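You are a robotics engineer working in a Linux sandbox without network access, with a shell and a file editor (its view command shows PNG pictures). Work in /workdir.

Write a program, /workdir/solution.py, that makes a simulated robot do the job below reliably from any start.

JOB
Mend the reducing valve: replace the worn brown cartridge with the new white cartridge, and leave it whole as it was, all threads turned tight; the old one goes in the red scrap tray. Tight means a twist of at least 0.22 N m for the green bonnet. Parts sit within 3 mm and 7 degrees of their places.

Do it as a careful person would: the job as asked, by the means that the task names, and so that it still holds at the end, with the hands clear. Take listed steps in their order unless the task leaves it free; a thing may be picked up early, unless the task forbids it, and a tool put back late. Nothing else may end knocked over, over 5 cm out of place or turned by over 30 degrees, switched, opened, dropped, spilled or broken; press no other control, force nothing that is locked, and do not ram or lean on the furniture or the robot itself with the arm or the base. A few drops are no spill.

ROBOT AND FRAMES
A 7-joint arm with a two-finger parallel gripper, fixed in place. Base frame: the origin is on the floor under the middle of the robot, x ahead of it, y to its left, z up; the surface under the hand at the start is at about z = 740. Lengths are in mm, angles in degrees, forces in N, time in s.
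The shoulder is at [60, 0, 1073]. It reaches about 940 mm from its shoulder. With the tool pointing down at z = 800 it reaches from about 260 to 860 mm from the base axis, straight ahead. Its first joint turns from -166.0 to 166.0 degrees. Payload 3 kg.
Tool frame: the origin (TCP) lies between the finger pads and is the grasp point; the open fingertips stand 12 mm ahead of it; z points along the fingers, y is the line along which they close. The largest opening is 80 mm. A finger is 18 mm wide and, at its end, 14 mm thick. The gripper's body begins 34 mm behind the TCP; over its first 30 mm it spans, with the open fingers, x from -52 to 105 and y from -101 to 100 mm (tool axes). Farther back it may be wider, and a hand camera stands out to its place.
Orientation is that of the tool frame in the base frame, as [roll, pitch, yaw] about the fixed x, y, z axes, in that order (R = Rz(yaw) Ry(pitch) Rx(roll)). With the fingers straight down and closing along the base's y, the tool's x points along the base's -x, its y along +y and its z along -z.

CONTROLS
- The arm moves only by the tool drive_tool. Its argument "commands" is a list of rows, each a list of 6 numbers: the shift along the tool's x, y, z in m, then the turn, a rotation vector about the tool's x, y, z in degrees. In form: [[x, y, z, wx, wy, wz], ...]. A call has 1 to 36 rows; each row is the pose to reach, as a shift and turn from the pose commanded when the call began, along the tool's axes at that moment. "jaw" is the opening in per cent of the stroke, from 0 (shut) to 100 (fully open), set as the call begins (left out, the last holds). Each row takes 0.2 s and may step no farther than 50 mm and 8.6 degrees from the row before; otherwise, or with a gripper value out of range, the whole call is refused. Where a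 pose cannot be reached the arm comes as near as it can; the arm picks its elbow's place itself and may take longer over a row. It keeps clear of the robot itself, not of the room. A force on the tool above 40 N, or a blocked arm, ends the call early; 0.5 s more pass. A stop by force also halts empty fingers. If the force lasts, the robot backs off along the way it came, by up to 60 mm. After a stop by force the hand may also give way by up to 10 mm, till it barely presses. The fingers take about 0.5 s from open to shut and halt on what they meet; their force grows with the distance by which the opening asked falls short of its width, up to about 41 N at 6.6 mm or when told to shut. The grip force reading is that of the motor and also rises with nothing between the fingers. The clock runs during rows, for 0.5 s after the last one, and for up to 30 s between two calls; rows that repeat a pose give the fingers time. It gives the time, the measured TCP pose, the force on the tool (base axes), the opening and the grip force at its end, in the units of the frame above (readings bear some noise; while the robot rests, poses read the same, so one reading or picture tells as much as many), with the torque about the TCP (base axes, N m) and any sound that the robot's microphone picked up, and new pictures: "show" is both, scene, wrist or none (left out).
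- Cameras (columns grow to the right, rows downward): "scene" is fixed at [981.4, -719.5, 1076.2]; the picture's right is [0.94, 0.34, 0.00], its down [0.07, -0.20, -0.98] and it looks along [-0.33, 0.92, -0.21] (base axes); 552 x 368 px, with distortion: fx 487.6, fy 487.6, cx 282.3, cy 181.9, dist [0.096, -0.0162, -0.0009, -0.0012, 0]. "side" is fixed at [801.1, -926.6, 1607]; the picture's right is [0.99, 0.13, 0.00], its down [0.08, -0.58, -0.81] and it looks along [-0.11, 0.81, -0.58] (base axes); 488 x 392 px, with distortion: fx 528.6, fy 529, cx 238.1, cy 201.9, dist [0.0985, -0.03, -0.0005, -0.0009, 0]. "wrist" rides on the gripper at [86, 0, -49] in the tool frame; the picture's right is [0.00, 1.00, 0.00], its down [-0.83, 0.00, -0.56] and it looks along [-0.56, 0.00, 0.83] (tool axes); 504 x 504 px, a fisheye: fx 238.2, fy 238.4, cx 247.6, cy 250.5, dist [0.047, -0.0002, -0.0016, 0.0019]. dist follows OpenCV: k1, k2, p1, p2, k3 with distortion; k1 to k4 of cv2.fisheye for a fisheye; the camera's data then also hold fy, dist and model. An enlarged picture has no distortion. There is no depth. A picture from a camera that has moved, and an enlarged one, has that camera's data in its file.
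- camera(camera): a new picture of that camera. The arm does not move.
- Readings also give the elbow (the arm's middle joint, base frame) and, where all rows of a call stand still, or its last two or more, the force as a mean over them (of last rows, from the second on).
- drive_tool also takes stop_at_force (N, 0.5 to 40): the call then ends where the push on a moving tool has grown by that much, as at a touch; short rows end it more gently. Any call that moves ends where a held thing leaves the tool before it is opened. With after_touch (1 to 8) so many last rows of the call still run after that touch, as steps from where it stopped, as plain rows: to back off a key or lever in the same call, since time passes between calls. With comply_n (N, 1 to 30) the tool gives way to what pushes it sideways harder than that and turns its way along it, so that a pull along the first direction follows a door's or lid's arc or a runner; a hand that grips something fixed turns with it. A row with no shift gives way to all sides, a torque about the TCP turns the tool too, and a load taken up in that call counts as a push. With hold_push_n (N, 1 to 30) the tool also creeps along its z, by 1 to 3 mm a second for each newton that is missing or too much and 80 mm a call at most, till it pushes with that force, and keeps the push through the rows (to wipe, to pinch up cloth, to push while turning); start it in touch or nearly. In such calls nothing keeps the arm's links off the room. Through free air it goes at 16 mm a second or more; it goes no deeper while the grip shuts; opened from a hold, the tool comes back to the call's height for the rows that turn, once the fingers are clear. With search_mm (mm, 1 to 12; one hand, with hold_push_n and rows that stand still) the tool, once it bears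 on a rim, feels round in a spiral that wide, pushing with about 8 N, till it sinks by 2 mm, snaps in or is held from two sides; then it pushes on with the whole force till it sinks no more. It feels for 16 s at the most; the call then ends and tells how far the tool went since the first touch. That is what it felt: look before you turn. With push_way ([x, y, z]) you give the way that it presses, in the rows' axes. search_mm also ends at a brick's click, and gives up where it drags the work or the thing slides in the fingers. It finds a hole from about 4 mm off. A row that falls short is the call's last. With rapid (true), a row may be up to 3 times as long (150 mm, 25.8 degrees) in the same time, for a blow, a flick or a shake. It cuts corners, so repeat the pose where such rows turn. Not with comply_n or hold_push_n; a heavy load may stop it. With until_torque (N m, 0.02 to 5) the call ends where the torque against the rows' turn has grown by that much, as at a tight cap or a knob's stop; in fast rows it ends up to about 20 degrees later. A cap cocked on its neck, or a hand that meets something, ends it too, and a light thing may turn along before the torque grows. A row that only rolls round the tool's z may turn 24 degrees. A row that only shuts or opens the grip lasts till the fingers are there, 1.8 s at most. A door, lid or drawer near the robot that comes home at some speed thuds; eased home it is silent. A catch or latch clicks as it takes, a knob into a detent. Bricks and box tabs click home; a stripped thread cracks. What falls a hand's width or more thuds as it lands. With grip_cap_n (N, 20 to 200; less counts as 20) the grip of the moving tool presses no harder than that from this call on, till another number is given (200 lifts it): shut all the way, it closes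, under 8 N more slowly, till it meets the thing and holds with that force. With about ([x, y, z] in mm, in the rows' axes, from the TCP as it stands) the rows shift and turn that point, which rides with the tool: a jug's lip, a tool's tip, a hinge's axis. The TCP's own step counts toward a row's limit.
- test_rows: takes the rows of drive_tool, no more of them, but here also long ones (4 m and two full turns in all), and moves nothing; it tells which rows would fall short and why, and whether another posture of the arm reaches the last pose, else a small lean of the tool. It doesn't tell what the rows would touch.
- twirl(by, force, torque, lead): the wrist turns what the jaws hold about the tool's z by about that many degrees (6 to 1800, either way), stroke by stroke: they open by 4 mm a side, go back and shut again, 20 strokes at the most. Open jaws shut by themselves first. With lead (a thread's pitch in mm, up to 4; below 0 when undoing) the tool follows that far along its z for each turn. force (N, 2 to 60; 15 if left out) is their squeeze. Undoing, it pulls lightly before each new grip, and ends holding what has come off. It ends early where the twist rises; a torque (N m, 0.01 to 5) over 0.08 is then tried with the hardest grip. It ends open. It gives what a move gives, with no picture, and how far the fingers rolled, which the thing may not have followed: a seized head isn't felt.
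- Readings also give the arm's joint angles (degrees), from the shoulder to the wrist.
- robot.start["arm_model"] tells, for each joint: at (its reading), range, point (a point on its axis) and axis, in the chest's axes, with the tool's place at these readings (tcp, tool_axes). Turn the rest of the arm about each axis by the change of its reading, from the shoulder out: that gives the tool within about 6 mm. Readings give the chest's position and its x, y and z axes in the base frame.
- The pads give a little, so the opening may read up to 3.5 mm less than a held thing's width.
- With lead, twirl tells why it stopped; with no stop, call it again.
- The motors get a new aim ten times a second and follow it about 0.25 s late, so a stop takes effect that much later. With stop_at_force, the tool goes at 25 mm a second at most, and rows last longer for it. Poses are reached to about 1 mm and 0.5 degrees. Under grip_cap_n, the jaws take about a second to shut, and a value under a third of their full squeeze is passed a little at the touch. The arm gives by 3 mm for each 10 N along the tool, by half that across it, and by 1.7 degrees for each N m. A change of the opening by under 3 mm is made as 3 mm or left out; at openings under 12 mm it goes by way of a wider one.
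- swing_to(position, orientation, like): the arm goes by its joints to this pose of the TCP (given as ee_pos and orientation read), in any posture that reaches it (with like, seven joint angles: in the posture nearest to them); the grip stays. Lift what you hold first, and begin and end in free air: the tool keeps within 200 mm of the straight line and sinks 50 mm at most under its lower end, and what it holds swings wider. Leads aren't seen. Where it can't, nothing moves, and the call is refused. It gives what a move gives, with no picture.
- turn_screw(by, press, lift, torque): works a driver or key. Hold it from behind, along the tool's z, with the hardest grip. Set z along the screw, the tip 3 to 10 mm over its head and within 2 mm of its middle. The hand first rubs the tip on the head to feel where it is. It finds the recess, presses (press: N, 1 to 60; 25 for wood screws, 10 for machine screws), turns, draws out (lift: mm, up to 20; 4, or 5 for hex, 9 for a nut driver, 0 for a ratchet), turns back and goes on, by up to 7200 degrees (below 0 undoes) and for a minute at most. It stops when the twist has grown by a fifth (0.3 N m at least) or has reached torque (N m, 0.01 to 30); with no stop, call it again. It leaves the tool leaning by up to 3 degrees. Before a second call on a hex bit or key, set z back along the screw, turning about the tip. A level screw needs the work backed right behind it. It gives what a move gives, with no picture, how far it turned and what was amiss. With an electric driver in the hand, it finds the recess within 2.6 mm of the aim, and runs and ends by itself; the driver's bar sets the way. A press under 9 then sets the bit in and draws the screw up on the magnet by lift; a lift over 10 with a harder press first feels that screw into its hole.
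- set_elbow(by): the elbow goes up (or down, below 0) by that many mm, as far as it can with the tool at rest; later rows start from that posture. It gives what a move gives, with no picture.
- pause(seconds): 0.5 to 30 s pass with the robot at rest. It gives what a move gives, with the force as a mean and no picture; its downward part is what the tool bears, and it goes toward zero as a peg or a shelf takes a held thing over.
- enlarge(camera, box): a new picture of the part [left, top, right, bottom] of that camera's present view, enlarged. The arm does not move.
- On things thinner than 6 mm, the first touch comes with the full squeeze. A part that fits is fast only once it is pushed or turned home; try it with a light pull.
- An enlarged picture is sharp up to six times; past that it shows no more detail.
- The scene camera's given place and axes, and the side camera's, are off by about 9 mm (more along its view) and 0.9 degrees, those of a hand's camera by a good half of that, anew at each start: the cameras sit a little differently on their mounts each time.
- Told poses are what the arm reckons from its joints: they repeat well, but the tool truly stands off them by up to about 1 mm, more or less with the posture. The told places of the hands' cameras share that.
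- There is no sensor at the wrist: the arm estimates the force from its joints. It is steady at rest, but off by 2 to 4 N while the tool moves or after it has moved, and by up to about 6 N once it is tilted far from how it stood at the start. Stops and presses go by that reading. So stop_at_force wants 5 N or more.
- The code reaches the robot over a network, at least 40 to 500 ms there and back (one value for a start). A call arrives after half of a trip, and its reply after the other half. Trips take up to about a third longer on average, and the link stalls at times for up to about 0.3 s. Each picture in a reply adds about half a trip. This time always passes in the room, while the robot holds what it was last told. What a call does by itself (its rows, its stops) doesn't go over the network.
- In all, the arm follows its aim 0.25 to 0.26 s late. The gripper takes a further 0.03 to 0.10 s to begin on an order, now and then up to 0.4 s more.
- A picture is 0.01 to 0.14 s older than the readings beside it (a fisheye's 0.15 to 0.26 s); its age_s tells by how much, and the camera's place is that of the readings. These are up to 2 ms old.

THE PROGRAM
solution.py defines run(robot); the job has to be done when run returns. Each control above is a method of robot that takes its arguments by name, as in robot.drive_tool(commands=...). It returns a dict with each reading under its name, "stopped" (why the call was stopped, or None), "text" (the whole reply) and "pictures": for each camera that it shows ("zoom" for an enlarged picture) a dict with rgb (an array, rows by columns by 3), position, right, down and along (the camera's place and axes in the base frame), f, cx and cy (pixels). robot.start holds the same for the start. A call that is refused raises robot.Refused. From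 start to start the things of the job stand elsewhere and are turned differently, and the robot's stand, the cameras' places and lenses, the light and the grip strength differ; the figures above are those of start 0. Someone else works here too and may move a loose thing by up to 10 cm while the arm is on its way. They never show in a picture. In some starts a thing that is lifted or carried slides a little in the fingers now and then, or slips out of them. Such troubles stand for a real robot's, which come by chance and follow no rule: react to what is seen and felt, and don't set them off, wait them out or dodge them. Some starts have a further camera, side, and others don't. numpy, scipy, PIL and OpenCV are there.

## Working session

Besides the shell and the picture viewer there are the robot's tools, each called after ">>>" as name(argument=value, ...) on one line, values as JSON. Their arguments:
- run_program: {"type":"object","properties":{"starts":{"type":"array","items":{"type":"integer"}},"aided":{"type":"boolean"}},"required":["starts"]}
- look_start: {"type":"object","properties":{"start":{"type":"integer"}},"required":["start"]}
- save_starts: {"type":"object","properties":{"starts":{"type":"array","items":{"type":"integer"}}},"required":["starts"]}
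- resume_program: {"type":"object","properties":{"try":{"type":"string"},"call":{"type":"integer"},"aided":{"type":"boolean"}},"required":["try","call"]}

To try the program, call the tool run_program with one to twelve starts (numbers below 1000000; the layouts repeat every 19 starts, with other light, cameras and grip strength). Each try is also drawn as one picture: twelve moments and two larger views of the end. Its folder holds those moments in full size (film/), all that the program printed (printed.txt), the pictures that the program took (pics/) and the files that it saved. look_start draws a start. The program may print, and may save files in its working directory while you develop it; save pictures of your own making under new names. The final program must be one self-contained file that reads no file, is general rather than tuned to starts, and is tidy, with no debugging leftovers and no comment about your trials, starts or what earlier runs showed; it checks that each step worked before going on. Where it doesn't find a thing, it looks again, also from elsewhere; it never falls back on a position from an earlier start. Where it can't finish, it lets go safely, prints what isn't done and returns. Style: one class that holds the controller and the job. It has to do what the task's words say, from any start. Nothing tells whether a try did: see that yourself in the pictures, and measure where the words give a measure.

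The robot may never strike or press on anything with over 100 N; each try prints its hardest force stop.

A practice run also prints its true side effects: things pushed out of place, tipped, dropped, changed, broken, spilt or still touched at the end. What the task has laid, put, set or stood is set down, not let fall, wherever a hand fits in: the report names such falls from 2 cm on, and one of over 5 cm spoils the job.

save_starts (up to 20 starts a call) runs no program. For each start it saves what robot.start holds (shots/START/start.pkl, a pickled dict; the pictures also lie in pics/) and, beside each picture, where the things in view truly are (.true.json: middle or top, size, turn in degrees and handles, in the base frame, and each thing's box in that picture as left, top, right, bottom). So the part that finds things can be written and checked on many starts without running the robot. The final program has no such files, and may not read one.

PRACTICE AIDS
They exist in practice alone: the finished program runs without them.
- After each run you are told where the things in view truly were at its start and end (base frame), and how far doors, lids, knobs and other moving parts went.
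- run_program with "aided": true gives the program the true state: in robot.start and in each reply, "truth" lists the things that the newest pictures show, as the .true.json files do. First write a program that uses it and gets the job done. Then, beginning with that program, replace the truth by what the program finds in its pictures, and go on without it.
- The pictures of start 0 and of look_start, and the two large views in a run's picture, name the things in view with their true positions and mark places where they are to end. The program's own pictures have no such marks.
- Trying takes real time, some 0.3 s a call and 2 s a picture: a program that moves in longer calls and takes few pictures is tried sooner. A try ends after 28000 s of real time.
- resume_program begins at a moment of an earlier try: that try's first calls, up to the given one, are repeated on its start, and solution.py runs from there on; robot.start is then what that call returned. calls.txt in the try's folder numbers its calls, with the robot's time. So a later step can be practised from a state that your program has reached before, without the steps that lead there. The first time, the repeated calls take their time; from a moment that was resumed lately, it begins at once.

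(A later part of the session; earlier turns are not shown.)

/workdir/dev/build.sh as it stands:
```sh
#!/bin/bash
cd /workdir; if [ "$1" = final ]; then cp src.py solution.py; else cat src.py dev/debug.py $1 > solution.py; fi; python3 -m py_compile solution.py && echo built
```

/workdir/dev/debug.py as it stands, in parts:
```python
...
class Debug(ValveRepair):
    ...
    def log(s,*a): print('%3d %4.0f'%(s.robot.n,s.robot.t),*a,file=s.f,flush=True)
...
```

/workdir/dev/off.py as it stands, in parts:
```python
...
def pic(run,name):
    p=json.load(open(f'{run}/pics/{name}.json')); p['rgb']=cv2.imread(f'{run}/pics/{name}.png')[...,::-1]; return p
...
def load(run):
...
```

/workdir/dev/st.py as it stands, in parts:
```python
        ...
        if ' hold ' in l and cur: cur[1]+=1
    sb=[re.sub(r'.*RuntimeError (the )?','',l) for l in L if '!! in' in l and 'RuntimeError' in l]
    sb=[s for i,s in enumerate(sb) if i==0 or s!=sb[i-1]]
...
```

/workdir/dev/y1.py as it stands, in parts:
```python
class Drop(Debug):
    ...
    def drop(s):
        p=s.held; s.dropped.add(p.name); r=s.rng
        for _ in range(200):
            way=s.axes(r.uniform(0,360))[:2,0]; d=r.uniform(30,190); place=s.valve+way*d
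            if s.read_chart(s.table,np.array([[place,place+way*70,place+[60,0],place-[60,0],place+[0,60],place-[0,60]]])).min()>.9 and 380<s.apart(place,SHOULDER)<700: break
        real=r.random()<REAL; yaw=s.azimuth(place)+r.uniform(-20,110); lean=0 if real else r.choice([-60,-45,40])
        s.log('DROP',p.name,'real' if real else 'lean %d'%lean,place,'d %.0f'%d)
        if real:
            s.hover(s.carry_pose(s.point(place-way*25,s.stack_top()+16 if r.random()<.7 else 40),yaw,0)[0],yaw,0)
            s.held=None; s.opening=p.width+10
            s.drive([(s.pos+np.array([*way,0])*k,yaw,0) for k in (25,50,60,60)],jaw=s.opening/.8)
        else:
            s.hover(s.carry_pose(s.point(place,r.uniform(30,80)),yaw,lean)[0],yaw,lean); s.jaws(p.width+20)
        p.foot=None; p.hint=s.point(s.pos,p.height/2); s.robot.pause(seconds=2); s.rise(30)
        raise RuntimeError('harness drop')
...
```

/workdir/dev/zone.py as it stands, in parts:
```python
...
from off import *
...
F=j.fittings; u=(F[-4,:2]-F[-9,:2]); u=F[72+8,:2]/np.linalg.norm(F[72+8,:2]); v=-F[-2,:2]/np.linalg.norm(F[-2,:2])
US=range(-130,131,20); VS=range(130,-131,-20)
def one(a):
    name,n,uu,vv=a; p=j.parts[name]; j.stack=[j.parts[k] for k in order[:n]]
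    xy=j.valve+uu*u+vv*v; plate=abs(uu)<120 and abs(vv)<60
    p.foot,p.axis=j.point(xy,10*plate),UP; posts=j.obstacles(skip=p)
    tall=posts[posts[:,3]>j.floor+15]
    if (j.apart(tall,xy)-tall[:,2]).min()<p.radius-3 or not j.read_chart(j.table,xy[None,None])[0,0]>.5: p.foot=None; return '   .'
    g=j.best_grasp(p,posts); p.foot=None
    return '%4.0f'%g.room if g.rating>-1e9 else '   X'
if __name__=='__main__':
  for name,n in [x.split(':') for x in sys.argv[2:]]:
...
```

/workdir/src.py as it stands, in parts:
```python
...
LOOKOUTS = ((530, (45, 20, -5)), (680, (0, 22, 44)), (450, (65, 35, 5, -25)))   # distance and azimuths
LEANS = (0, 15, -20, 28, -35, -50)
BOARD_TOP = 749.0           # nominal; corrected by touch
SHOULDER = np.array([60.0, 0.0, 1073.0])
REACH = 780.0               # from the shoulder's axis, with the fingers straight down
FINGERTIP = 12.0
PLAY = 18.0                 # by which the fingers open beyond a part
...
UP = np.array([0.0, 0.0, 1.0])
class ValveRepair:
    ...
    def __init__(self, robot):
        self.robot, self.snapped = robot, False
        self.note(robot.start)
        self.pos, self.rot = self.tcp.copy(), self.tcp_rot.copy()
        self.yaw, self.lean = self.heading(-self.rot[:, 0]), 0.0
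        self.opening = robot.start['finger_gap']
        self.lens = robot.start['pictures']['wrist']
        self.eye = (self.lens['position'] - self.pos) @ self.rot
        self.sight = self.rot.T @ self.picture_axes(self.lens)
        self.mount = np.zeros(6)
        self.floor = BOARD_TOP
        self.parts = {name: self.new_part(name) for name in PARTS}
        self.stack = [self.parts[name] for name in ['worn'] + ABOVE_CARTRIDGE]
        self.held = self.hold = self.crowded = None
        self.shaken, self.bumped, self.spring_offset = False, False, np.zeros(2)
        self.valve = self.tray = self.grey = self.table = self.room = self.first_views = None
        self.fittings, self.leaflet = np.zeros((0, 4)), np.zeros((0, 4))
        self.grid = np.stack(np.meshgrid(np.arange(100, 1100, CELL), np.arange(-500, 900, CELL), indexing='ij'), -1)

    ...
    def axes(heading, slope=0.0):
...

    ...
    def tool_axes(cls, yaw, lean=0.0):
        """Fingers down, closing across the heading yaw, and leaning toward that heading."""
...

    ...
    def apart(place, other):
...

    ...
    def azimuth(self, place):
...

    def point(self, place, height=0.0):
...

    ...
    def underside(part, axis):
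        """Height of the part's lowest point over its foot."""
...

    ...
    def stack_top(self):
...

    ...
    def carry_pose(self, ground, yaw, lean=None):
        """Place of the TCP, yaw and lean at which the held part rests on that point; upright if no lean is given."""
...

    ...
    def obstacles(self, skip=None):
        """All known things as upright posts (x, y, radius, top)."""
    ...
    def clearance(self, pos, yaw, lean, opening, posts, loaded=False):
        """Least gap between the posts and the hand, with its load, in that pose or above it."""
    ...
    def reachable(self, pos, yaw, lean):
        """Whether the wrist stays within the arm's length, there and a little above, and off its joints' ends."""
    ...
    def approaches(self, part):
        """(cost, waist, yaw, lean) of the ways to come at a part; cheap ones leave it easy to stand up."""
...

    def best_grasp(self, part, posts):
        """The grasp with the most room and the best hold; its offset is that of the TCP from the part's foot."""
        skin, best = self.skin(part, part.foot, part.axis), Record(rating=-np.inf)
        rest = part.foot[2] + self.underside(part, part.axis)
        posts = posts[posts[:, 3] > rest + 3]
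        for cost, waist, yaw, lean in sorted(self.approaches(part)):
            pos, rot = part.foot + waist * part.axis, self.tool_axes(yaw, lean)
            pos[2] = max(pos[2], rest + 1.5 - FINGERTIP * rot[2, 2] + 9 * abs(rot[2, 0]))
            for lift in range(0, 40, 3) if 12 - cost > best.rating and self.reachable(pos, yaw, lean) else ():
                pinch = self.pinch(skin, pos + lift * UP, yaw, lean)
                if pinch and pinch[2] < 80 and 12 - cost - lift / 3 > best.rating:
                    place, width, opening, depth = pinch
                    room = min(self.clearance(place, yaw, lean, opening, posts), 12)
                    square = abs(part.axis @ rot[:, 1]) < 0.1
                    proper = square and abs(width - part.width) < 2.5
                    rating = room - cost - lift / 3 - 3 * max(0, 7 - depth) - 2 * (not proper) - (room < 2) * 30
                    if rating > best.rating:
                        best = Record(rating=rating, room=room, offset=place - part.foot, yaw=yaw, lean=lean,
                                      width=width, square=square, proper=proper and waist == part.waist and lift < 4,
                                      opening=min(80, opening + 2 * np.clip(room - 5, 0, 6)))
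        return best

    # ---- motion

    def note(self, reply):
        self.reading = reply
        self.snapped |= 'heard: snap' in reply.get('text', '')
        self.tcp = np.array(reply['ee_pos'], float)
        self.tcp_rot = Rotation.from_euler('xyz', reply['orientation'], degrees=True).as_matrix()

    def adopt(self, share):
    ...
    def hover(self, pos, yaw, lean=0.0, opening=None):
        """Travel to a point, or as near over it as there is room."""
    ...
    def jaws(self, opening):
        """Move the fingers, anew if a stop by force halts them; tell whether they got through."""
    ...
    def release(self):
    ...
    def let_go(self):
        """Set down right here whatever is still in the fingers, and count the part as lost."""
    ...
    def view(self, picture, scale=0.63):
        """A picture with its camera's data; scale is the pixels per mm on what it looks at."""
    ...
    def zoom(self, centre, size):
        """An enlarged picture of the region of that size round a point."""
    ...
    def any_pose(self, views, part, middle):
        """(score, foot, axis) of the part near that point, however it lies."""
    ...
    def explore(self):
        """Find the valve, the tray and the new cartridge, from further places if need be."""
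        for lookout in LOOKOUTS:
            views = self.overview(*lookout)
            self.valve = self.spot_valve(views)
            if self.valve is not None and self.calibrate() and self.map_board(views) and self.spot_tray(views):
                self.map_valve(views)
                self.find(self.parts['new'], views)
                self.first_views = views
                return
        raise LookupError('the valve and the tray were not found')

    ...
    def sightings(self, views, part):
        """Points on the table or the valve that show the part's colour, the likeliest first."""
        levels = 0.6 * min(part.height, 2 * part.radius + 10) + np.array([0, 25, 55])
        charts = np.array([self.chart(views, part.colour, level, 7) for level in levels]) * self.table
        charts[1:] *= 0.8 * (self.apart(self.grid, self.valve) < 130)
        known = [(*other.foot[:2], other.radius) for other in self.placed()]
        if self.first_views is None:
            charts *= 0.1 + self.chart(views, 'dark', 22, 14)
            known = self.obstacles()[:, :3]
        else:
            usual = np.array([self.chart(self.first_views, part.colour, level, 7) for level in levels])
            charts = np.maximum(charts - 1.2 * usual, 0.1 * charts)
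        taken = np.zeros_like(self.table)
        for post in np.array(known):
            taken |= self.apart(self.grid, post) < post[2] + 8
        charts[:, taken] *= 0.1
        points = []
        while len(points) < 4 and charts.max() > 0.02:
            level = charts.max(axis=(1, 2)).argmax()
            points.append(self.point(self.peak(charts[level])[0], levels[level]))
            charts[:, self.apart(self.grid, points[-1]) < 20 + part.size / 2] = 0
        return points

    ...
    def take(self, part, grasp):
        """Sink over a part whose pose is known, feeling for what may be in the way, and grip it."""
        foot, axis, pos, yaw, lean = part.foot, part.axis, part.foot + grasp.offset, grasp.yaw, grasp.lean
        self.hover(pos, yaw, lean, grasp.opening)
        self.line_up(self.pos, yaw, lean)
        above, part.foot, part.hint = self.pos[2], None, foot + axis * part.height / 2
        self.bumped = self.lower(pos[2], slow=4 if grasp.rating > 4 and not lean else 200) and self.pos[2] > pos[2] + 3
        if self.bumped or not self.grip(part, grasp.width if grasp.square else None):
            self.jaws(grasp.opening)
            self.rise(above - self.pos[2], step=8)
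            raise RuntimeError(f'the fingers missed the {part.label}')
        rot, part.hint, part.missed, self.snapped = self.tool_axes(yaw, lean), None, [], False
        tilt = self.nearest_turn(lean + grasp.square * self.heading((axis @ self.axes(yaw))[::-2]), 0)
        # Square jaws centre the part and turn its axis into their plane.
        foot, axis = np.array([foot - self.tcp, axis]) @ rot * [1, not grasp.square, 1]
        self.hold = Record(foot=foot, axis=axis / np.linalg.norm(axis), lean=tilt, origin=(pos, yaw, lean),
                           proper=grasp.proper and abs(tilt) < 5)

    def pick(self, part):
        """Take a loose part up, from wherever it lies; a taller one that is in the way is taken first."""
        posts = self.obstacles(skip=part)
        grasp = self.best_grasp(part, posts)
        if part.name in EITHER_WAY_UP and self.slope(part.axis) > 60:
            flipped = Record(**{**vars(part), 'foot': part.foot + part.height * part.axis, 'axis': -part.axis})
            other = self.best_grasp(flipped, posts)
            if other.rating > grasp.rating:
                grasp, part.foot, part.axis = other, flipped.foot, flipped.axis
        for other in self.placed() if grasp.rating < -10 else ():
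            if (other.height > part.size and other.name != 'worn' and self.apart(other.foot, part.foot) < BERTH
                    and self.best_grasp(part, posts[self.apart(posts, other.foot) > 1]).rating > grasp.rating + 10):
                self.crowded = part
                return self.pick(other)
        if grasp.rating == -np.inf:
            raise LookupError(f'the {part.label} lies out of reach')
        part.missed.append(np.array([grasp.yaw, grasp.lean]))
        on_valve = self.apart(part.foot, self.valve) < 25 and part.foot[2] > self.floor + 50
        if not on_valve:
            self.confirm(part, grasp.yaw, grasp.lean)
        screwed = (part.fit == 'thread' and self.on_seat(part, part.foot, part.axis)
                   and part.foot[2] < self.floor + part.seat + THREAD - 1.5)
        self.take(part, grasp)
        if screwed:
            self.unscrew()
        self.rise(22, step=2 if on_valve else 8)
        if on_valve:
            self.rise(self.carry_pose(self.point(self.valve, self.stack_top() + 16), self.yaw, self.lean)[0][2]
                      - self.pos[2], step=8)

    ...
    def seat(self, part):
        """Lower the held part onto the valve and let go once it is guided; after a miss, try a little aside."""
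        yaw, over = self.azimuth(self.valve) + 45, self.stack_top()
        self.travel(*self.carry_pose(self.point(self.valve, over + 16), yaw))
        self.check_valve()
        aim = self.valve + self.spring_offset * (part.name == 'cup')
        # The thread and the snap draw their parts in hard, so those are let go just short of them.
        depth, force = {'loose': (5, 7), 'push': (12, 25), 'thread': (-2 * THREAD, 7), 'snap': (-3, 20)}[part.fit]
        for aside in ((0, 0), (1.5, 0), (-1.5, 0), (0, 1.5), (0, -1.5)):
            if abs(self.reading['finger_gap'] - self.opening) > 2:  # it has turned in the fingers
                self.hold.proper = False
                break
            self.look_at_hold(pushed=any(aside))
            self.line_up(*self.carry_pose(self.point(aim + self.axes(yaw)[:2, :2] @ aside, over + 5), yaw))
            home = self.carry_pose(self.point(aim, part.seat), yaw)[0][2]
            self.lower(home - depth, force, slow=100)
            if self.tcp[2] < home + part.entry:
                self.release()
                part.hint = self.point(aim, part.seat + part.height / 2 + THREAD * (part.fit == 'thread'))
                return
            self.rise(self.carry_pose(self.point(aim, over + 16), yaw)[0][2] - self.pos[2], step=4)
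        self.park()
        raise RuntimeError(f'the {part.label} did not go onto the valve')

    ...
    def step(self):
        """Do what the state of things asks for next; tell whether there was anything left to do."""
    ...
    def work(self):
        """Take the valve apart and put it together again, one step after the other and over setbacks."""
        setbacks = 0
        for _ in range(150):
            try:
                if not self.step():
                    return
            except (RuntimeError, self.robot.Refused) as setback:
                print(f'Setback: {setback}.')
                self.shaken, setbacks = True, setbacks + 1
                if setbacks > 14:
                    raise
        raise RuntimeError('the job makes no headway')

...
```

```bash
cd /workdir && python3 - <<'E'
s=open('src.py').read()
a=s.index("    def best_grasp(self, part, posts):"); b=s.index("    # ---- motion")
s=s[:a]+'''    def best_grasp(self, part, posts, aside=0.0, sweep=0.0):
        """The grasp with the most room and the best hold; its offset is that of the TCP from the part's foot.

        It may be off the part's middle: aside along the pads, or by a sweep that one finger takes the part along.
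        """
        skin, best = self.skin(part, part.foot, part.axis), Record(rating=-np.inf, room=-np.inf)
        rest = part.foot[2] + self.underside(part, part.axis)
        posts = posts[posts[:, 3] > rest + 3]
        for cost, waist, yaw, lean in sorted(self.approaches(part)):
            rot, cost = self.tool_axes(yaw, lean), cost + abs(aside) / 3 + abs(sweep) / 4
            pos = part.foot + waist * part.axis + aside * self.axes(yaw)[:, 0]
            pos[2] = max(pos[2], rest + 1.5 - FINGERTIP * rot[2, 2] + 9 * abs(rot[2, 0]))
            for lift in range(0, 40, 3) if 12 - cost > best.rating and self.reachable(pos, yaw, lean) else ():
                pinch = self.pinch(skin, pos + lift * UP, yaw, lean)
                if pinch and pinch[2] + 2 * abs(sweep) < 80 and 12 - cost - lift / 3 > best.rating:
                    place, width, opening, depth = pinch
                    place, opening = place + sweep * rot[:, 1], opening + 2 * abs(sweep)
                    room = min(self.clearance(place, yaw, lean, opening, posts), 12)
                    square = abs(part.axis @ rot[:, 1]) < 0.1
                    proper = square and abs(width - part.width) < 2.5 and aside == sweep == 0
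                    rating = room - cost - lift / 3 - 3 * max(0, 7 - depth) - 2 * (not proper) - (room < 2) * 30
                    if rating > best.rating:
                        best = Record(rating=rating, room=room, offset=place - part.foot, yaw=yaw, lean=lean,
                                      width=width, square=square, proper=proper and waist == part.waist and lift < 4,
                                      sweep=sweep, opening=min(80, opening + 2 * np.clip(room - 5, 0, 6)))
        return best

'''+s[b:]
open('src.py','w').write(s)
z=open('dev/zone.py').read()
z=z.replace("g=j.best_grasp(p,posts); p.foot=None","g=j.best_grasp(p,posts)\n    if g.room<2: g=max((j.best_grasp(p,posts,a,s) for a in (0,-6,6) for s in (0,-17,17)),key=lambda g:g.rating)\n    p.foot=None")
z=z.replace("VS=range(130,-131,-20)","VS=(110,90,70,50,30,-30,-50)")
open('dev/zone.py','w').write(z)
E
time python3 dev/zone.py runs/043_start139 cup:3 knob:6
```

```text
mount True [ 0.4  2.7 10.5 -0.3  0.2 -0.2] [644.4 430.8]
cup ['new', 'slip', 'spring']
 110|   7   4   .   .   .   .   .   .   .   .   .   .  -9   X
  90|   3  10  10  -7  -5  -5  -8   .   .   .   .   .  -7  -5
  70|   4   3   4   4   4   2  -8  -4  -5   3   2   3   2   3
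  50|   4   6  10   9  10   2   4   4  -2   6   6   6   6   3
  30|   2   .   .   .   .   .   .   .   .   .   .   .   .  -6
 -30|   .   .   .   .   .   .   .   .   .   .   .   .   .   4
 -50|   2   3   8   7   4   .   .   .   .   4   5   9  12   3
knob ['new', 'slip', 'spring', 'cup', 'bonnet', 'scale']
 110|   7   4   .   .   .   .   .   .   .   .   .   .  -9   X
  90|  12   6   6  -7  -6  -9  -9   .   .   .   .   .  -6  -9
  70|   4   3   4   2   4   2 -13 -17 -11  -8  -3  -6  -5   4
  50|   3   6   8   3  -4  -8 -12 -12  -7 -12  -6   3   3   3
  30|   7   .   .   .   .   .   .   .   .   .   .   .   .  -4
 -30|   .   .   .   .   .   .   .   .   .   .   .   .   .   4
 -50|   3   3   7   4   2   .   .   .   .   2   3   8  12   3
real	3m22.576s
user	6m25.477s
sys	0m0.855s
```

```bash
cd /workdir && grep "MOVED" runs/0[2-4]*/log.txt | cut -c1-170 | awk '{print}' | head -30; grep -l "is not at its place" runs/0[34]*/log.txt | wc -l; grep -h "is not at its place" runs/0[34]*/log.txt | grep "in pick" | sed 's/.*RuntimeError//' | sort | uniq -c; ls runs/0[34]*/log.txt | wc -l
```

```text
runs/021_start3/log.txt:142  672 !! MOVED reducing valve body [584.0, 192.0, 788.0] -32.0 [585.0, 194.0, 788.0] -33.0
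runs/021_start3/log.txt:175  775 !! MOVED reducing valve body [584.0, 193.0, 788.0] -33.0 [585.0, 194.0, 791.0] -33.0
runs/021_start3/log.txt:176  778 !! MOVED reducing valve body [585.0, 194.0, 791.0] -33.0 [578.0, 189.0, 788.0] -38.0
runs/021_start3/log.txt:179  786 !! MOVED reducing valve body [580.0, 190.0, 789.0] -38.0 [581.0, 191.0, 791.0] -38.0
runs/021_start3/log.txt:180  789 !! MOVED reducing valve body [581.0, 191.0, 791.0] -38.0 [579.0, 189.0, 788.0] -38.0
runs/023_start4/log.txt:150  251 !! MOVED reducing valve body [525.0, 252.0, 789.0] -56.0 [528.0, 252.0, 789.0] -56.0
runs/023_start4/log.txt:158  261 !! MOVED reducing valve body [527.0, 252.0, 789.0] -56.0 [525.0, 251.0, 789.0] -56.0
runs/023_start4/log.txt:168  274 !! MOVED reducing valve body [527.0, 251.0, 788.0] -55.0 [526.0, 249.0, 788.0] -57.0
runs/023_start4/log.txt:171  277 !! MOVED reducing valve body [525.0, 249.0, 788.0] -56.0 [527.0, 250.0, 789.0] -56.0
runs/023_start4/log.txt:182  290 !! MOVED reducing valve body [528.0, 251.0, 789.0] -57.0 [526.0, 252.0, 789.0] -57.0
runs/027_start23/log.txt:209  444 !! MOVED leaflet [621.0, 594.0, 882.0] -46.0 [622.0, 596.0, 882.0] -46.0
runs/027_start23/log.txt:210  453 !! MOVED leaflet [622.0, 596.0, 882.0] -46.0 [626.0, 598.0, 882.0] -45.0
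runs/027_start23/log.txt:213  458 !! MOVED leaflet [626.0, 598.0, 882.0] -45.0 [628.0, 600.0, 882.0] -45.0
runs/027_start23/log.txt:214  465 !! MOVED leaflet [628.0, 600.0, 882.0] -45.0 [631.0, 602.0, 882.0] -44.0
runs/027_start23/log.txt:218  472 !! MOVED leaflet [632.0, 603.0, 882.0] -44.0 [636.0, 607.0, 882.0] -43.0
runs/027_start23/log.txt:222  482 !! MOVED leaflet [636.0, 607.0, 882.0] -43.0 [644.0, 616.0, 882.0] -41.0
runs/027_start26/log.txt:173  443 !! MOVED leaflet [770.0, 486.0, 882.0] -42.0 [778.0, 492.0, 882.0] -40.0
runs/027_start26/log.txt:174  444 !! MOVED leaflet [778.0, 492.0, 882.0] -40.0 [779.0, 494.0, 882.0] -40.0
runs/027_start26/log.txt:175  452 !! MOVED leaflet [779.0, 494.0, 882.0] -40.0 [781.0, 495.0, 882.0] -40.0
runs/027_start26/log.txt:179  463 !! MOVED leaflet [782.0, 496.0, 882.0] -40.0 [786.0, 500.0, 882.0] -39.0
runs/027_start26/log.txt:217  580 !! MOVED leaflet [789.0, 503.0, 882.0] -39.0 [793.0, 508.0, 882.0] -39.0
runs/030_start51/log.txt:163  353 !! MOVED red scrap tray [491.0, 414.0, 764.0] -47.0 [488.0, 418.0, 764.0] -46.0
runs/030_start55/log.txt:171  373 !! MOVED red scrap tray [532.0, 389.0, 764.0] -41.0 [532.0, 387.0, 764.0] -42.0
runs/030_start56/log.txt:200  471 !! MOVED red scrap tray [445.0, 482.0, 764.0] -49.0 [449.0, 485.0, 764.0] -52.0
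runs/040_start108/log.txt:147  313 !! MOVED red scrap tray [491.0, 414.0, 764.0] -47.0 [489.0, 416.0, 764.0] -47.0
runs/040_start113/log.txt:153  345 !! MOVED leaflet [684.0, 593.0, 882.0] -49.0 [687.0, 595.0, 882.0] -49.0
26
      8  the bonnet is not at its place
      4  the scale ring is not at its place
      3  the setting knob is not at its place
      6  the slip ring is not at its place
      3  the spring cup is not at its place
      5  the spring is not at its place
126
```

```bash
cd /workdir && python3 - <<'E'
s=open('src.py').read()
def rep(a,b):
    global s
    assert s.count(a)==1,(s.count(a),a); s=s.replace(a,b)
rep("""        if grasp.rating == -np.inf:
            raise LookupError""","""        for aside, sweep in OFF_CENTRE if grasp.room < 2 else ():
            grasp = max(grasp, self.best_grasp(part, posts, aside, sweep), key=lambda grasp: grasp.rating)
        if grasp.rating == -np.inf:
            raise LookupError""")
rep("LEANS = (0, 15, -20, 28, -35, -50)\n","LEANS = (0, 15, -20, 28, -35, -50)\nOFF_CENTRE = [(aside, sweep) for aside in (0, -6, 6) for sweep in (0, -17, 17) if aside or sweep]\n")
rep("""        foot, axis = np.array([foot - self.tcp, axis]) @ rot * [1, not grasp.square, 1]
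""","""        foot, axis = np.array([foot + grasp.sweep * rot[:, 1] - self.tcp, axis]) @ rot * [1, not grasp.square, 1]
""")
rep("""            if self.tcp[2] < home + part.entry:
                self.release()
""","""            if self.tcp[2] < home + part.entry:
                gripped = self.opening
                for play in (5, PLAY):  # the fingers guide it while it sinks
                    self.jaws(gripped + play)
""")
rep("""            charts = np.maximum(charts - 1.2 * usual, 0.1 * charts)
""","""            usual[:, self.apart(self.grid, self.spare_place) < 70] = 0
            charts = np.maximum(charts - 1.2 * usual, 0.1 * charts)
""")
rep("                self.first_views = views\n","                self.first_views, self.spare_place = views, self.parts['new'].foot\n")
rep("self.room = self.first_views = None","self.room = self.first_views = self.spare_place = None")
rep("        for _ in range(150):","        for _ in range(200):")
rep("if setbacks > 14:","if setbacks > 19:")
open('src.py','w').write(s)
E
awk 'length>120' src.py; cat > /tmp/a.py <<'E'
import sys,time; sys.path.insert(0,'/workdir/dev')
from off import *
run='runs/043_start139'; j=load(run)
j.stack=[j.parts[n] for n in ('new','slip','spring')]
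c=j.parts['cup']; mid=j.point([696,495],12)
vs=[zoom(j,run,n,mid) for n in (376,379,381)]
sc,c.foot,c.axis=j.any_pose(vs,c,mid)
for a,s in [(0,0)]+OFF_CENTRE:
    t=time.time(); g=j.best_grasp(c,j.obstacles(skip=c),a,s); print(a,s,'%.1f %.1f'%(g.rating,g.room),getattr(g,'yaw',0),getattr(g,'lean',0),'%.1fs'%(time.time()-t))
run='runs/043_start130'
E
python3 /tmp/a.py
```

```text
mount True [ 0.4  2.7 10.5 -0.3  0.2 -0.2] [644.4 430.8]
0 0 -72.9 -11.3 83.39095087215884 15 1.1s
0 -17 -75.4 -6.2 218.39095087215884 -35 1.0s
0 17 -77.2 -10.3 83.39095087215884 15 1.0s
-6 0 -72.5 -5.9 83.39095087215884 15 1.1s
-6 -17 -62.5 2.6 68.39095087215884 15 1.1s
-6 17 -77.5 -6.7 83.39095087215884 15 1.0s
6 0 -74.9 -10.3 -6.609049127841153 15 1.0s
6 -17 -76.2 -6.3 218.39095087215884 -20 1.0s
6 17 -79.1 -10.3 -6.609049127841153 15 1.0s
```

>>> save_starts(starts=[130])

```text
shots/130: start.pkl, pics/000_scene.true.json, pics/000_wrist.true.json, pics/000_side.true.json
```

```bash
cd /workdir && cat > /tmp/a.py <<'E'
import sys,time; sys.path.insert(0,'/workdir/dev')
from off import *
j=load('runs/043_start139')
pickle.dump({k:getattr(j,k) for k in 'mount valve tray grey table room first_views fittings leaflet eye sight'.split()},open('/workdir/dev/st139.pkl','wb'))
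# 130: does the survey now propose the cartridge?
run='runs/043_start130'; j=load(run); j.spare_place=j.point([858,-72]); j.stack=[]; j.reading['finger_gap']=0
print(j.sightings([j.view(pic(run,'%03d_wrist'%n)) for n in (249,251,253)],j.parts['new']))
E
python3 /tmp/a.py; cat > dev/y8.py <<'E'
class Resume(Debug):
    def explore(s):
        vars(s).update(_pk.load(open('/workdir/dev/st139.pkl','rb'))); s.spare_place=s.point([742,253])
        s.stack=[s.parts[n] for n in ('new','slip','spring')]
        for n,xy,z in (('bonnet',(474,376),0),('scale',(626,288),0),('knob',(551,338),0),('worn',(447,538),4)): s.parts[n].foot=s.point(xy,z)
JOB=Resume
E
dev/build.sh dev/y8.py
```

```text
mount True [ 0.4  2.7 10.5 -0.3  0.2 -0.2] [644.4 430.8]
mount True [ 7.8  1.  -0.4 -0.2  0.7 -0.8] [666.8 210.5]
[array([855. , -67.5, 780.2]), array([552.5, 170. , 780.2]), array([747.5, 347.5, 780.2]), array([712.5, 295. , 835.2])]
built
```

>>> resume_program(try="043_start139", call=324, aided=true)

```text
start 139: the program ran to its end; ended at 2125 s after 546 calls; force stops 0; side effects: none; picture: runs/056_start139/film.png
truly, at the start (base frame, mm): reducing valve body middle [644.0, 431.0, 788.0], turned -31.0 degrees; white cartridge middle [742.0, 253.0, 775.0], turned 8.0 degrees; yellow scale ring middle [644.0, 431.0, 898.0], turned -31.0 degrees; green bonnet middle [644.0, 431.0, 864.0], turned -31.0 degrees; red setting knob middle [644.0, 431.0, 913.0], turned -31.0 degrees; red scrap tray top [447.0, 537.0, 753.0], turned -42.0 degrees; red scrap tray middle [447.0, 537.0, 764.0], turned -42.0 degrees
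truly, at the end (base frame, mm): reducing valve body middle [644.0, 431.0, 788.0], turned -31.0 degrees; white cartridge middle [644.0, 431.0, 829.0], turned 24.0 degrees; blue slip ring middle [643.0, 432.0, 835.0], turned -27.0 degrees; steel spring middle [644.0, 430.0, 853.0], turned 3.0 degrees; brass spring cup middle [700.0, 488.0, 759.0], turned 129.0 degrees; yellow scale ring middle [626.0, 288.0, 753.0], turned -10.0 degrees; green bonnet middle [474.0, 376.0, 798.0], turned -40.0 degrees; red setting knob middle [551.0, 338.0, 759.0], turned -78.0 degrees; worn brown cartridge middle [447.0, 538.0, 779.0], turned -10.0 degrees; red scrap tray top [447.0, 537.0, 753.0], turned -42.0 degrees; leaflet middle [672.0, 679.0, 882.0], turned -42.0 degrees; grey kitting board middle [710.0, 425.0, 744.0], turned -42.0 degrees; red scrap tray middle [447.0, 537.0, 764.0], turned -42.0 degrees
Setback: the spring cup slipped.
Setback: the fingers missed the spring cup.
Setback: the fingers missed the spring cup.
Setback: the fingers missed the spring cup.
Setback: the fingers missed the spring cup.
Setback: the fingers missed the spring cup.
Setback: the spring cup is not at its place.
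Setback: the fingers missed the spring cup.
Setback: the fingers missed the spring cup.
Setback: the fingers missed the spring cup.
Setback: the fingers missed the spring cup.
Setback: the fingers missed the spring cup.
Setback: the fingers missed the spring cup.
Setback: the fingers missed the spring cup.
Setback: the fingers missed the spring cup.
Setback: the fingers missed the spring cup.
Setback: the fingers missed the spring cup.
Setback: the fingers missed the spring cup.
Setback: the fingers missed the spring cup.
Setback: the fingers missed the spring cup.
Not done, as the fingers missed the spring cup. Not yet in place: spring cup, bonnet, scale ring, setting knob.
```

```bash
cd /workdir && grep -E "take|drive|grip|holds|pose cup|locate cup|MOVED|LET_GO|PARK|SET_DOWN" runs/056_start139/log.txt | cut -c1-200 | head -70
```

```text
 14  725  pose cup at [690.  495.  761.1] -> [690.5 499.6 767.4] slope 135 head -42 score 0.58 true [696. 495. 737.] tilt 135 ERR [-0.2 -0.2 11.8] cpu 5.1
 17  746  locate cup 1 [690.8 499.3 767.4] shift [ 0.3 -0.3  0. ] score 0.69 true [696. 495. 737.] tilt 135 ERR [ 0.  -0.5 11.8]
 17  746  take cup [714.6 482.1 782.2] rating -62.3 room 2.8 yaw 68 lean 15 w 15.1 open 62 sq 0 pr 0
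 24  762  grip cup True 1.5 41.1 F [0.3, 1.8, 1.7] off [0.1 0.7 0.4] q [23.5, 68.5, 19.5, 59.3, -12.6, 41.9, -30.7]
 24  762   holds [-2.3 11.3 16.4] [ 0.4 -0.7  0.6] lean 15 False
 25  763    drive {} 7 [714.6, 482.1, 794.4] [-180.0, 15.2, -111.7] F [-0.3, 0.0, 0.6] M [0.18, -0.12, -0.12] gap 0.0 32.1 in row 4: the held thing left the tool; the commanded pose is now t []
 25  763 LET_GO
 34  780  pose cup at [714.6 482.1 759.1] -> [700.  488.  768.8] slope 179 head 97 score 0.57 true [700. 488. 749.] tilt 180 ERR [ 0.   0.1 -0.4] cpu 0.4
 37  795  locate cup 1 [700.4 487.8 768.8] shift [ 0.4 -0.1  0. ] score 0.62 true [700. 488. 749.] tilt 180 ERR [ 0.4 -0.1 -0.4]
 37  795  take cup [700.4 487.9 770. ] rating -55.7 room -6.9 yaw 82 lean 15 w 31.8 open 40 sq 1 pr 0
 41  808    drive {'stop_at_force': 7.0} 9 [700.6, 487.7, 779.1] [180.0, 14.3, -98.3] F [-2.2, -0.9, 2.5] M [-0.03, -0.12, -0.09] gap 40.1 0.0 in row 6: the force on the tool changed by as much as was
 56  840  pose cup at [700.4 487.9 758.7] -> [700.4 488.  769.3] slope 180 head 80 score 0.68 true [700. 488. 749.] tilt 180 ERR [0.4 0.1 0.1] cpu 0.5
 65  866  locate cup 1 [700.4 487.1 769.3] shift [-0.  -0.9 -0. ] score 0.66 true [700. 488. 749.] tilt 180 ERR [ 0.4 -0.8  0.1]
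 65  866  take cup [700.4 487.1 773.5] rating -58.6 room -2.8 yaw 80 lean 15 w 31.8 open 40 sq 1 pr 0
 71  880    drive {'stop_at_force': 7.0} 5 [700.1, 487.1, 777.9] [-179.7, 14.1, -100.2] F [-0.5, -1.6, 2.0] M [0.03, 0.0, -0.09] gap 40.1 0.1 in row 5: the force on the tool changed by as much as was 
 86  912  pose cup at [700.4 487.2 759.2] -> [700.2 488.1 768.6] slope 179 head 71 score 0.62 true [700. 488. 749.] tilt 180 ERR [ 0.3  0.2 -0.7] cpu 0.4
 94  935  locate cup 1 [700.6 488.6 768.6] shift [0.4 0.5 0. ] score 0.57 true [700. 488. 749.] tilt 180 ERR [ 0.6  0.7 -0.7]
 94  935  take cup [700.6 488.6 772.7] rating -59.9 room -9.1 yaw -8 lean 15 w 31.9 open 40 sq 1 pr 0
100  959    drive {'stop_at_force': 7.0} 36 [700.6, 489.3, 812.5] [179.5, 15.2, 172.6] F [-0.1, -2.1, 0.4] M [0.34, -0.01, 0.1] gap 40.1 0.0 in row 22: the force on the tool changed by as much as was 
117  995  pose cup at [700.6 488.7 758.5] -> [700.1 488.2 768.7] slope 179 head 92 score 0.62 true [700. 488. 749.] tilt 180 ERR [ 0.1  0.3 -0.6] cpu 0.4
126 1021  locate cup 1 [700.4 487.3 768.7] shift [ 0.3 -0.9  0. ] score 0.70 true [700. 488. 749.] tilt 180 ERR [ 0.4 -0.6 -0.6]
126 1021  take cup [705.9 489.6 764.3] rating -61.0 room -7.1 yaw 202 lean -20 w 31.9 open 40 sq 1 pr 0
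132 1036    drive {'stop_at_force': 7.0} 35 [705.4, 489.3, 815.0] [179.9, -19.6, 22.2] F [1.1, -0.4, 1.3] M [0.23, 0.05, 0.24] gap 40.1 0.1 in row 5: the force on the tool changed by as much as was as
147 1070  pose cup at [700.4 487.4 758.6] -> [700.3 488.2 768.8] slope 179 head 93 score 0.61 true [700. 488. 749.] tilt 180 ERR [ 0.2  0.4 -0.5] cpu 0.4
156 1094  locate cup 1 [700.1 487.4 768.8] shift [-0.1 -0.8  0. ] score 0.63 true [700. 488. 749.] tilt 180 ERR [ 0.1 -0.4 -0.5]
156 1094  take cup [700.1 487.5 764.8] rating -61.6 room -15.2 yaw 22 lean 28 w 32.0 open 40 sq 1 pr 1
159 1105    drive {'stop_at_force': 7.0} 36 [699.2, 486.8, 810.7] [-179.7, 27.5, -157.4] F [-1.3, -3.3, 1.7] M [0.17, -0.1, 0.3] gap 40.1 0.0 in row 36: the force on the tool changed by as much as was
174 1137  pose cup at [700.1 487.6 758.7] -> [700.2 488.  769.1] slope 179 head 121 score 0.64 true [700. 488. 749.] tilt 180 ERR [ 0.1  0.1 -0.2] cpu 0.4
182 1160  locate cup 1 [707.8 489.2 769.1] shift [7.6 1.1 0. ] score 0.11 true [700. 488. 749.] tilt 180 ERR [ 7.7  1.3 -0.2]
188 1172  pose cup at [700.1 488.1 759. ] -> [700.3 488.  768.9] slope 179 head 91 score 0.60 true [700. 488. 749.] tilt 180 ERR [ 0.3  0.1 -0.4] cpu 0.4
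190 1185  locate cup 1 [700.  486.9 768.9] shift [-0.3 -1.1  0. ] score 0.74 true [700. 488. 749.] tilt 180 ERR [ 0.  -0.9 -0.4]
190 1185  take cup [700.  487.  764.7] rating -63.5 room -16.4 yaw 181 lean -50 w 31.9 open 40 sq 1 pr 1
194 1194    drive {'stop_at_force': 7.0} 36 [700.1, 487.3, 855.9] [179.5, -49.7, 1.3] F [1.2, -2.4, -1.0] M [0.35, -0.14, 0.47] gap 40.1 0.1 in row 20: the force on the tool changed by as much as was 
209 1226  pose cup at [700.  487.1 758.8] -> [700.1 488.1 768.4] slope 179 head 87 score 0.65 true [700. 488. 749.] tilt 180 ERR [ 0.1  0.2 -0.9] cpu 0.4
217 1251  locate cup 1 [700.2 487.2 768.4] shift [ 0.1 -0.9  0. ] score 0.69 true [700. 488. 749.] tilt 180 ERR [ 0.2 -0.7 -0.9]
217 1251  take cup [700.2 487.2 773. ] rating -63.1 room -10.5 yaw 177 lean -20 w 31.9 open 40 sq 1 pr 0
222 1272    drive {'stop_at_force': 7.0} 23 [700.1, 486.6, 801.5] [179.4, -19.3, -2.1] F [1.0, -1.5, 0.1] M [0.15, 0.04, 0.28] gap 40.1 0.0 in row 7: the force on the tool changed by as much as was as
239 1308  pose cup at [700.2 487.3 758.3] -> [700.1 488.2 769.2] slope 180 head 88 score 0.66 true [700. 488. 749.] tilt 180 ERR [ 0.1  0.3 -0. ] cpu 0.4
247 1340  locate cup 1 [700.2 487.6 769.2] shift [ 0.1 -0.6  0. ] score 0.67 true [700. 488. 749.] tilt 180 ERR [ 0.2 -0.3 -0. ]
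247 1340  take cup [700.2 487.6 773.4] rating -63.9 room -7.3 yaw -2 lean 15 w 31.9 open 40 sq 1 pr 0
253 1362    drive {'stop_at_force': 7.0} 23 [699.5, 488.3, 799.1] [179.6, 15.1, 178.3] F [-0.7, -0.5, -1.2] M [0.32, -0.14, 0.04] gap 40.1 0.0 in row 8: the force on the tool changed by as much as was
268 1395  pose cup at [700.2 487.7 759.1] -> [700.2 488.1 768.5] slope 179 head 6 score 0.51 true [700. 488. 749.] tilt 180 ERR [ 0.5  0.1 -0.9] cpu 5.4
277 1427  locate cup 1 [700.  487.2 768.5] shift [-0.3 -0.9  0. ] score 0.60 true [700. 488. 749.] tilt 180 ERR [ 0.2 -0.7 -0.9]
277 1427  take cup [700.1 487.2 764. ] rating -67.2 room -11.3 yaw 202 lean -20 w 31.8 open 40 sq 1 pr 1
282 1440    drive {'stop_at_force': 7.0} 36 [700.1, 487.3, 814.9] [179.9, -19.5, 22.6] F [-0.1, -1.0, 0.4] M [0.3, 0.07, 0.22] gap 40.1 0.0 in row 36: the force on the tool changed by as much as was a
299 1476  pose cup at [700.2 487.3 758.4] -> [700.3 488.1 768.9] slope 180 head 79 score 0.65 true [700. 488. 749.] tilt 180 ERR [ 0.3  0.2 -0.3] cpu 0.4
308 1502  locate cup 1 [700.3 487.8 768.9] shift [ 0.  -0.4  0. ] score 0.66 true [700. 488. 749.] tilt 180 ERR [ 0.3 -0.2 -0.3]
308 1502  take cup [700.3 487.8 773.1] rating -64.3 room -2.5 yaw 79 lean 15 w 31.8 open 40 sq 1 pr 0
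313 1516    drive {'stop_at_force': 7.0} 9 [700.6, 487.5, 777.6] [-179.6, 14.0, -101.4] F [0.8, -2.0, 0.8] M [0.45, 0.15, 0.1] gap 40.1 0.0 in row 9: the force on the tool changed by as much as was as
328 1549  pose cup at [700.3 487.8 758.8] -> [700.1 488.2 769. ] slope 179 head 100 score 0.67 true [700. 488. 749.] tilt 180 ERR [ 0.1  0.3 -0.3] cpu 0.4
337 1573  locate cup 1 [700.2 487.6 769. ] shift [ 0.1 -0.6  0. ] score 0.65 true [700. 488. 749.] tilt 180 ERR [ 0.2 -0.3 -0.3]
337 1573  take cup [700.2 487.7 765.1] rating -67.7 room -15.3 yaw 22 lean 28 w 31.9 open 40 sq 1 pr 1
341 1585    drive {'stop_at_force': 7.0} 36 [699.7, 487.4, 811.2] [-179.8, 27.5, -157.3] F [-0.2, -2.2, 0.9] M [0.19, 0.14, 0.27] gap 40.1 0.0 in row 36: the force on the tool changed by as much as wa
356 1617  pose cup at [700.2 487.7 758.9] -> [700.4 488.  768.9] slope 180 head 91 score 0.60 true [700. 488. 749.] tilt 180 ERR [ 0.4  0.  -0.4] cpu 0.4
364 1640  locate cup 1 [700.3 487.  768.9] shift [-0.1 -1.  -0. ] score 0.27 true [700. 488. 749.] tilt 180 ERR [ 0.3 -0.9 -0.4]
364 1640  take cup [700.3 487.1 764.9] rating -69.3 room -17.2 yaw 52 lean 28 w 31.8 open 40 sq 1 pr 1
368 1652    drive {'stop_at_force': 7.0} 36 [700.4, 486.5, 824.2] [179.8, 27.4, -127.5] F [1.5, -0.9, 1.3] M [0.32, 0.09, 0.13] gap 40.1 0.0 in row 36: the force on the tool changed by as much as was 
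383 1684  pose cup at [700.3 487.1 758.8] -> [700.3 488.1 768.8] slope 179 head 109 score 0.62 true [700. 488. 749.] tilt 180 ERR [ 0.2  0.2 -0.5] cpu 0.4
391 1709  locate cup 1 [700.1 487.3 768.8] shift [-0.2 -0.8  0. ] score 0.75 true [700. 488. 749.] tilt 180 ERR [ 0.1 -0.6 -0.5]
391 1709  take cup [700.1 487.3 773.4] rating -69.9 room -11.4 yaw 172 lean -20 w 31.8 open 40 sq 1 pr 0
395 1728    drive {'stop_at_force': 7.0} 36 [701.4, 487.0, 814.3] [179.6, -19.6, -7.2] F [1.5, 0.2, 1.6] M [0.21, 0.25, 0.19] gap 40.1 0.0 in row 36: the force on the tool changed by as much as was as
410 1762  pose cup at [700.1 487.4 758.7] -> [700.1 488.1 769. ] slope 180 head 57 score 0.58 true [700. 488. 749.] tilt 180 ERR [ 0.2  0.2 -0.2] cpu 0.4
418 1787  locate cup 1 [699.4 487.  769. ] shift [-0.8 -1.2  0. ] score 0.68 true [700. 488. 749.] tilt 180 ERR [-0.6 -1.  -0.2]
418 1787  take cup [694.4 490.3 768.3] rating -68.9 room -15.9 yaw 147 lean -35 w 31.9 open 40 sq 1 pr 0
424 1810    drive {'stop_at_force': 7.0} 36 [695.1, 490.1, 846.3] [179.5, -35.1, -33.2] F [-0.5, -0.1, 1.0] M [0.13, 0.26, 0.04] gap 40.1 0.1 in row 14: the force on the tool changed by as much as was
439 1845  pose cup at [699.4 487.  758.9] -> [700.3 488.  768.8] slope 180 head 58 score 0.64 true [700. 488. 749.] tilt 180 ERR [ 0.3  0.1 -0.4] cpu 0.4
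447 1867  locate cup 1 [699.6 487.4 768.8] shift [-0.6 -0.7  0. ] score 0.62 true [700. 488. 749.] tilt 180 ERR [-0.3 -0.6 -0.4]
447 1867  take cup [699.7 487.4 770.9] rating -65.4 room -16.5 yaw -32 lean 28 w 31.9 open 40 sq 1 pr 0
453 1890    drive {'stop_at_force': 7.0} 36 [700.0, 486.6, 847.0] [-179.4, 27.7, 148.9] F [-0.3, -0.3, 0.3] M [0.29, 0.03, 0.32] gap 40.1 0.0 in row 12: the force on the tool changed by as much as was
468 1923  pose cup at [699.7 487.4 758.7] -> [700.2 488.  768.3] slope 179 head 168 score 0.56 true [700. 488. 749.] tilt 180 ERR [ 0.   0.1 -1. ] cpu 0.4
```

```bash
cd /workdir && cat > dev/slips.py <<'E'
import glob,re,sys,numpy as np
n=0
for f in sorted(glob.glob('runs/*/log.txt')):
    r=f.split('/')[1]
    if r<'026' or r[:3] in('056',): continue
    L=open(f).read().split('\n')
    if any('DROP' in l for l in L): continue
    n+=1; body=None
    for i,l in enumerate(L):
        m=re.search(r'mount .*true \[(.*?)\]',l)
        if m: body=np.array(m.group(1).split(),float)
        if 'held thing left' in l:
            p=np.array(re.search(r'\[([-\d., ]+)\]',l).group(1).split(','),float)
            what=[x for x in L[i:i+4] if 'slipped' in x]
            what=what[0].split('the ')[-1].replace(' slipped','') if what else '?'
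            t=[x for x in L[i+1:i+60] if re.search(r' take |SECURE',x)]
            if t and ' take ' in t[0]:
                q=np.array(re.search(r'\[(.*?)\]',t[0]).group(1).split(),float); d='lands d=%.0f z=%.0f'%(np.linalg.norm(q[:2]-body[:2]),q[2]-749)+' '+' '.join(t[0].split(']')[1].split()[:4])
            else: d=t[0][8:40] if t else 'none'
            print(r,what,'| slip d=%.0f h=%.0f |'%(np.linalg.norm(p[:2]-body[:2]),p[2]-749),d)
print(n,'runs')
E
python3 dev/slips.py; cat > /tmp/d.py <<'E'
import glob,json,pickle,numpy as np
seen={}
for f in sorted(glob.glob('runs/0[34]*/e*_new.pkl')):
    s=int(f.split('start')[1].split('/')[0])%19
    if s in seen: continue
    T=pickle.load(open(f,'rb'))['T']
    if 'leaflet' not in T:
        fs=sorted(glob.glob(f.rsplit('/',1)[0]+'/e*.pkl')); T=pickle.load(open(fs[-1],'rb'))['T']
    if 'leaflet' not in T: continue
    t=T['leaflet']; a=np.radians(t['yaw']); u=np.array([np.cos(a),np.sin(a)]); v=np.array([-u[1],u[0]]); d=np.array(T['reducing valve body']['centre'][:2])-t['centre'][:2]
    seen[s]=(round(-d@v-96),round(d@u-210))
for s in sorted(seen,key=lambda s:seen[s]): print(s,'gap',seen[s][0],'valve beyond the end',seen[s][1])
E
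python3 /tmp/d.py
```

```text
026_start6 new cartridge | slip d=171 h=143 | lands d=274 z=15 yaw 108 lean 28
028_start34 spring | slip d=180 h=140 | lands d=181 z=29 rating 12.0 room 12.0
028_start35 worn cartridge | slip d=225 h=98 | lands d=340 z=48 rating 8.8 room 12.0
029_start45 bonnet | slip d=134 h=220 | lands d=265 z=26 rating -1.5 room 12.0
029_start45 bonnet | slip d=264 h=68 | lands d=276 z=26 rating -1.5 room 12.0
036_start80 setting knob | slip d=133 h=77 | lands d=1 z=158 rating 12.0 room 12.0
036_start80 spring cup | slip d=184 h=144 |  SECURE spring
036_start80 setting knob | slip d=139 h=192 | lands d=138 z=14 rating 12.0 room 12.0
038_start88 worn cartridge | slip d=357 h=190 | lands d=210 z=38 rating 1.9 room 11.8
038_start94 spring | slip d=168 h=151 | lands d=190 z=10 rating -6.5 room 3.9
039_start96 spring | slip d=1 h=151 | lands d=0 z=115 rating 10.4 room 10.6
039_start96 spring | slip d=157 h=152 | lands d=180 z=12 rating -7.2 room 7.3
039_start97 new cartridge | slip d=309 h=70 | lands d=308 z=48 rating 6.5 room 12.0
039_start97 new cartridge | slip d=293 h=144 | lands d=325 z=32 rating -9.7 room 12.0
040_start108 worn cartridge | slip d=308 h=142 | lands d=174 z=48 rating 6.8 room 12.0
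040_start109 spring | slip d=109 h=152 | lands d=133 z=30 rating 11.8 room 12.0
040_start110 new cartridge | slip d=258 h=70 | lands d=219 z=38 rating 2.7 room 12.0
040_start112 bonnet | slip d=1 h=218 | lands d=1 z=149 rating 11.1 room 11.1
040_start112 new cartridge | slip d=245 h=100 | lands d=256 z=14 rating -19.4 room 12.0
040_start117 worn cartridge | slip d=245 h=111 | lands d=262 z=48 rating 12.0 room 12.0
040_start117 spring | slip d=100 h=152 | lands d=103 z=13 rating -18.7 room 10.9
041_start124 spring | slip d=126 h=151 | lands d=198 z=74 rating 12.0 room 12.0
041_start125 spring | slip d=159 h=152 | lands d=103 z=42 rating 5.3 room 5.8
041_start125 spring | slip d=174 h=144 | lands d=194 z=74 rating 12.0 room 12.0
041_start128 worn cartridge | slip d=311 h=142 | lands d=214 z=48 rating 12.0 room 12.0
042_start120 bonnet | slip d=178 h=227 | lands d=190 z=35 rating -5.0 room 12.0
042_start124 new cartridge | slip d=266 h=70 | lands d=266 z=48 rating 11.7 room 12.0
042_start128 spring cup | slip d=187 h=32 | lands d=0 z=115 rating 11.1 room 11.1
042_start128 bonnet | slip d=69 h=226 | none
044_start137 spring cup | slip d=186 h=36 |  SECURE spring
118 runs
6 gap 104 valve beyond the end -65
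0 gap 109 valve beyond the end -25
13 gap 140 valve beyond the end 21
18 gap 141 valve beyond the end 24
15 gap 142 valve beyond the end -49
10 gap 143 valve beyond the end 26
12 gap 151 valve beyond the end 30
7 gap 157 valve beyond the end -60
1 gap 163 valve beyond the end 9
5 gap 178 valve beyond the end -46
16 gap 181 valve beyond the end -57
3 gap 185 valve beyond the end -37
2 gap 190 valve beyond the end -21
14 gap 192 valve beyond the end -8
4 gap 210 valve beyond the end -30
8 gap 217 valve beyond the end -26
9 gap 222 valve beyond the end -14
11 gap 222 valve beyond the end 13
17 gap 236 valve beyond the end -14
```

```bash
cd /workdir
cp src.py dev/src_v2l.py; cat > dev/y9.py <<'E'
class Drop(Debug):
    """Dev harness: lets small parts fall once, beside the valve, as they are brought to it."""
    def __init__(s,robot):
        super().__init__(robot); s.rng=np.random.default_rng(int(abs(np.sum(robot.start['joint angles']))*1000)); s.left={'slip','spring','cup','scale','knob','new'}; s.stuck=0
    def seat(s,part):
        if part.name in s.left:
            s.left.remove(part.name); r=s.rng
            xy=s.valve+s.axes(r.uniform(0,360))[:2,0]*r.uniform(25,80)
            s.hover(*s.carry_pose(s.point(xy,s.stack_top()+16),s.azimuth(s.valve)+45))
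            s.log('DROP',part.name,s.pos,'d %.0f'%s.apart(xy,s.valve))
            s.jaws(s.opening+10); s.held=part; s.reading['finger_gap']=0; s.let_go()
            raise RuntimeError('harness drop')
        super().seat(part)
    def work(s):
        row=0
        for _ in range(400):
            try:
                if not s.step(): return
            except RuntimeError as e:
                row=0 if 'harness' in str(e) else row+1; s.shaken=True
                if row>6: raise
JOB=Drop
E
dev/build.sh dev/y9.py
```

```text
built
```

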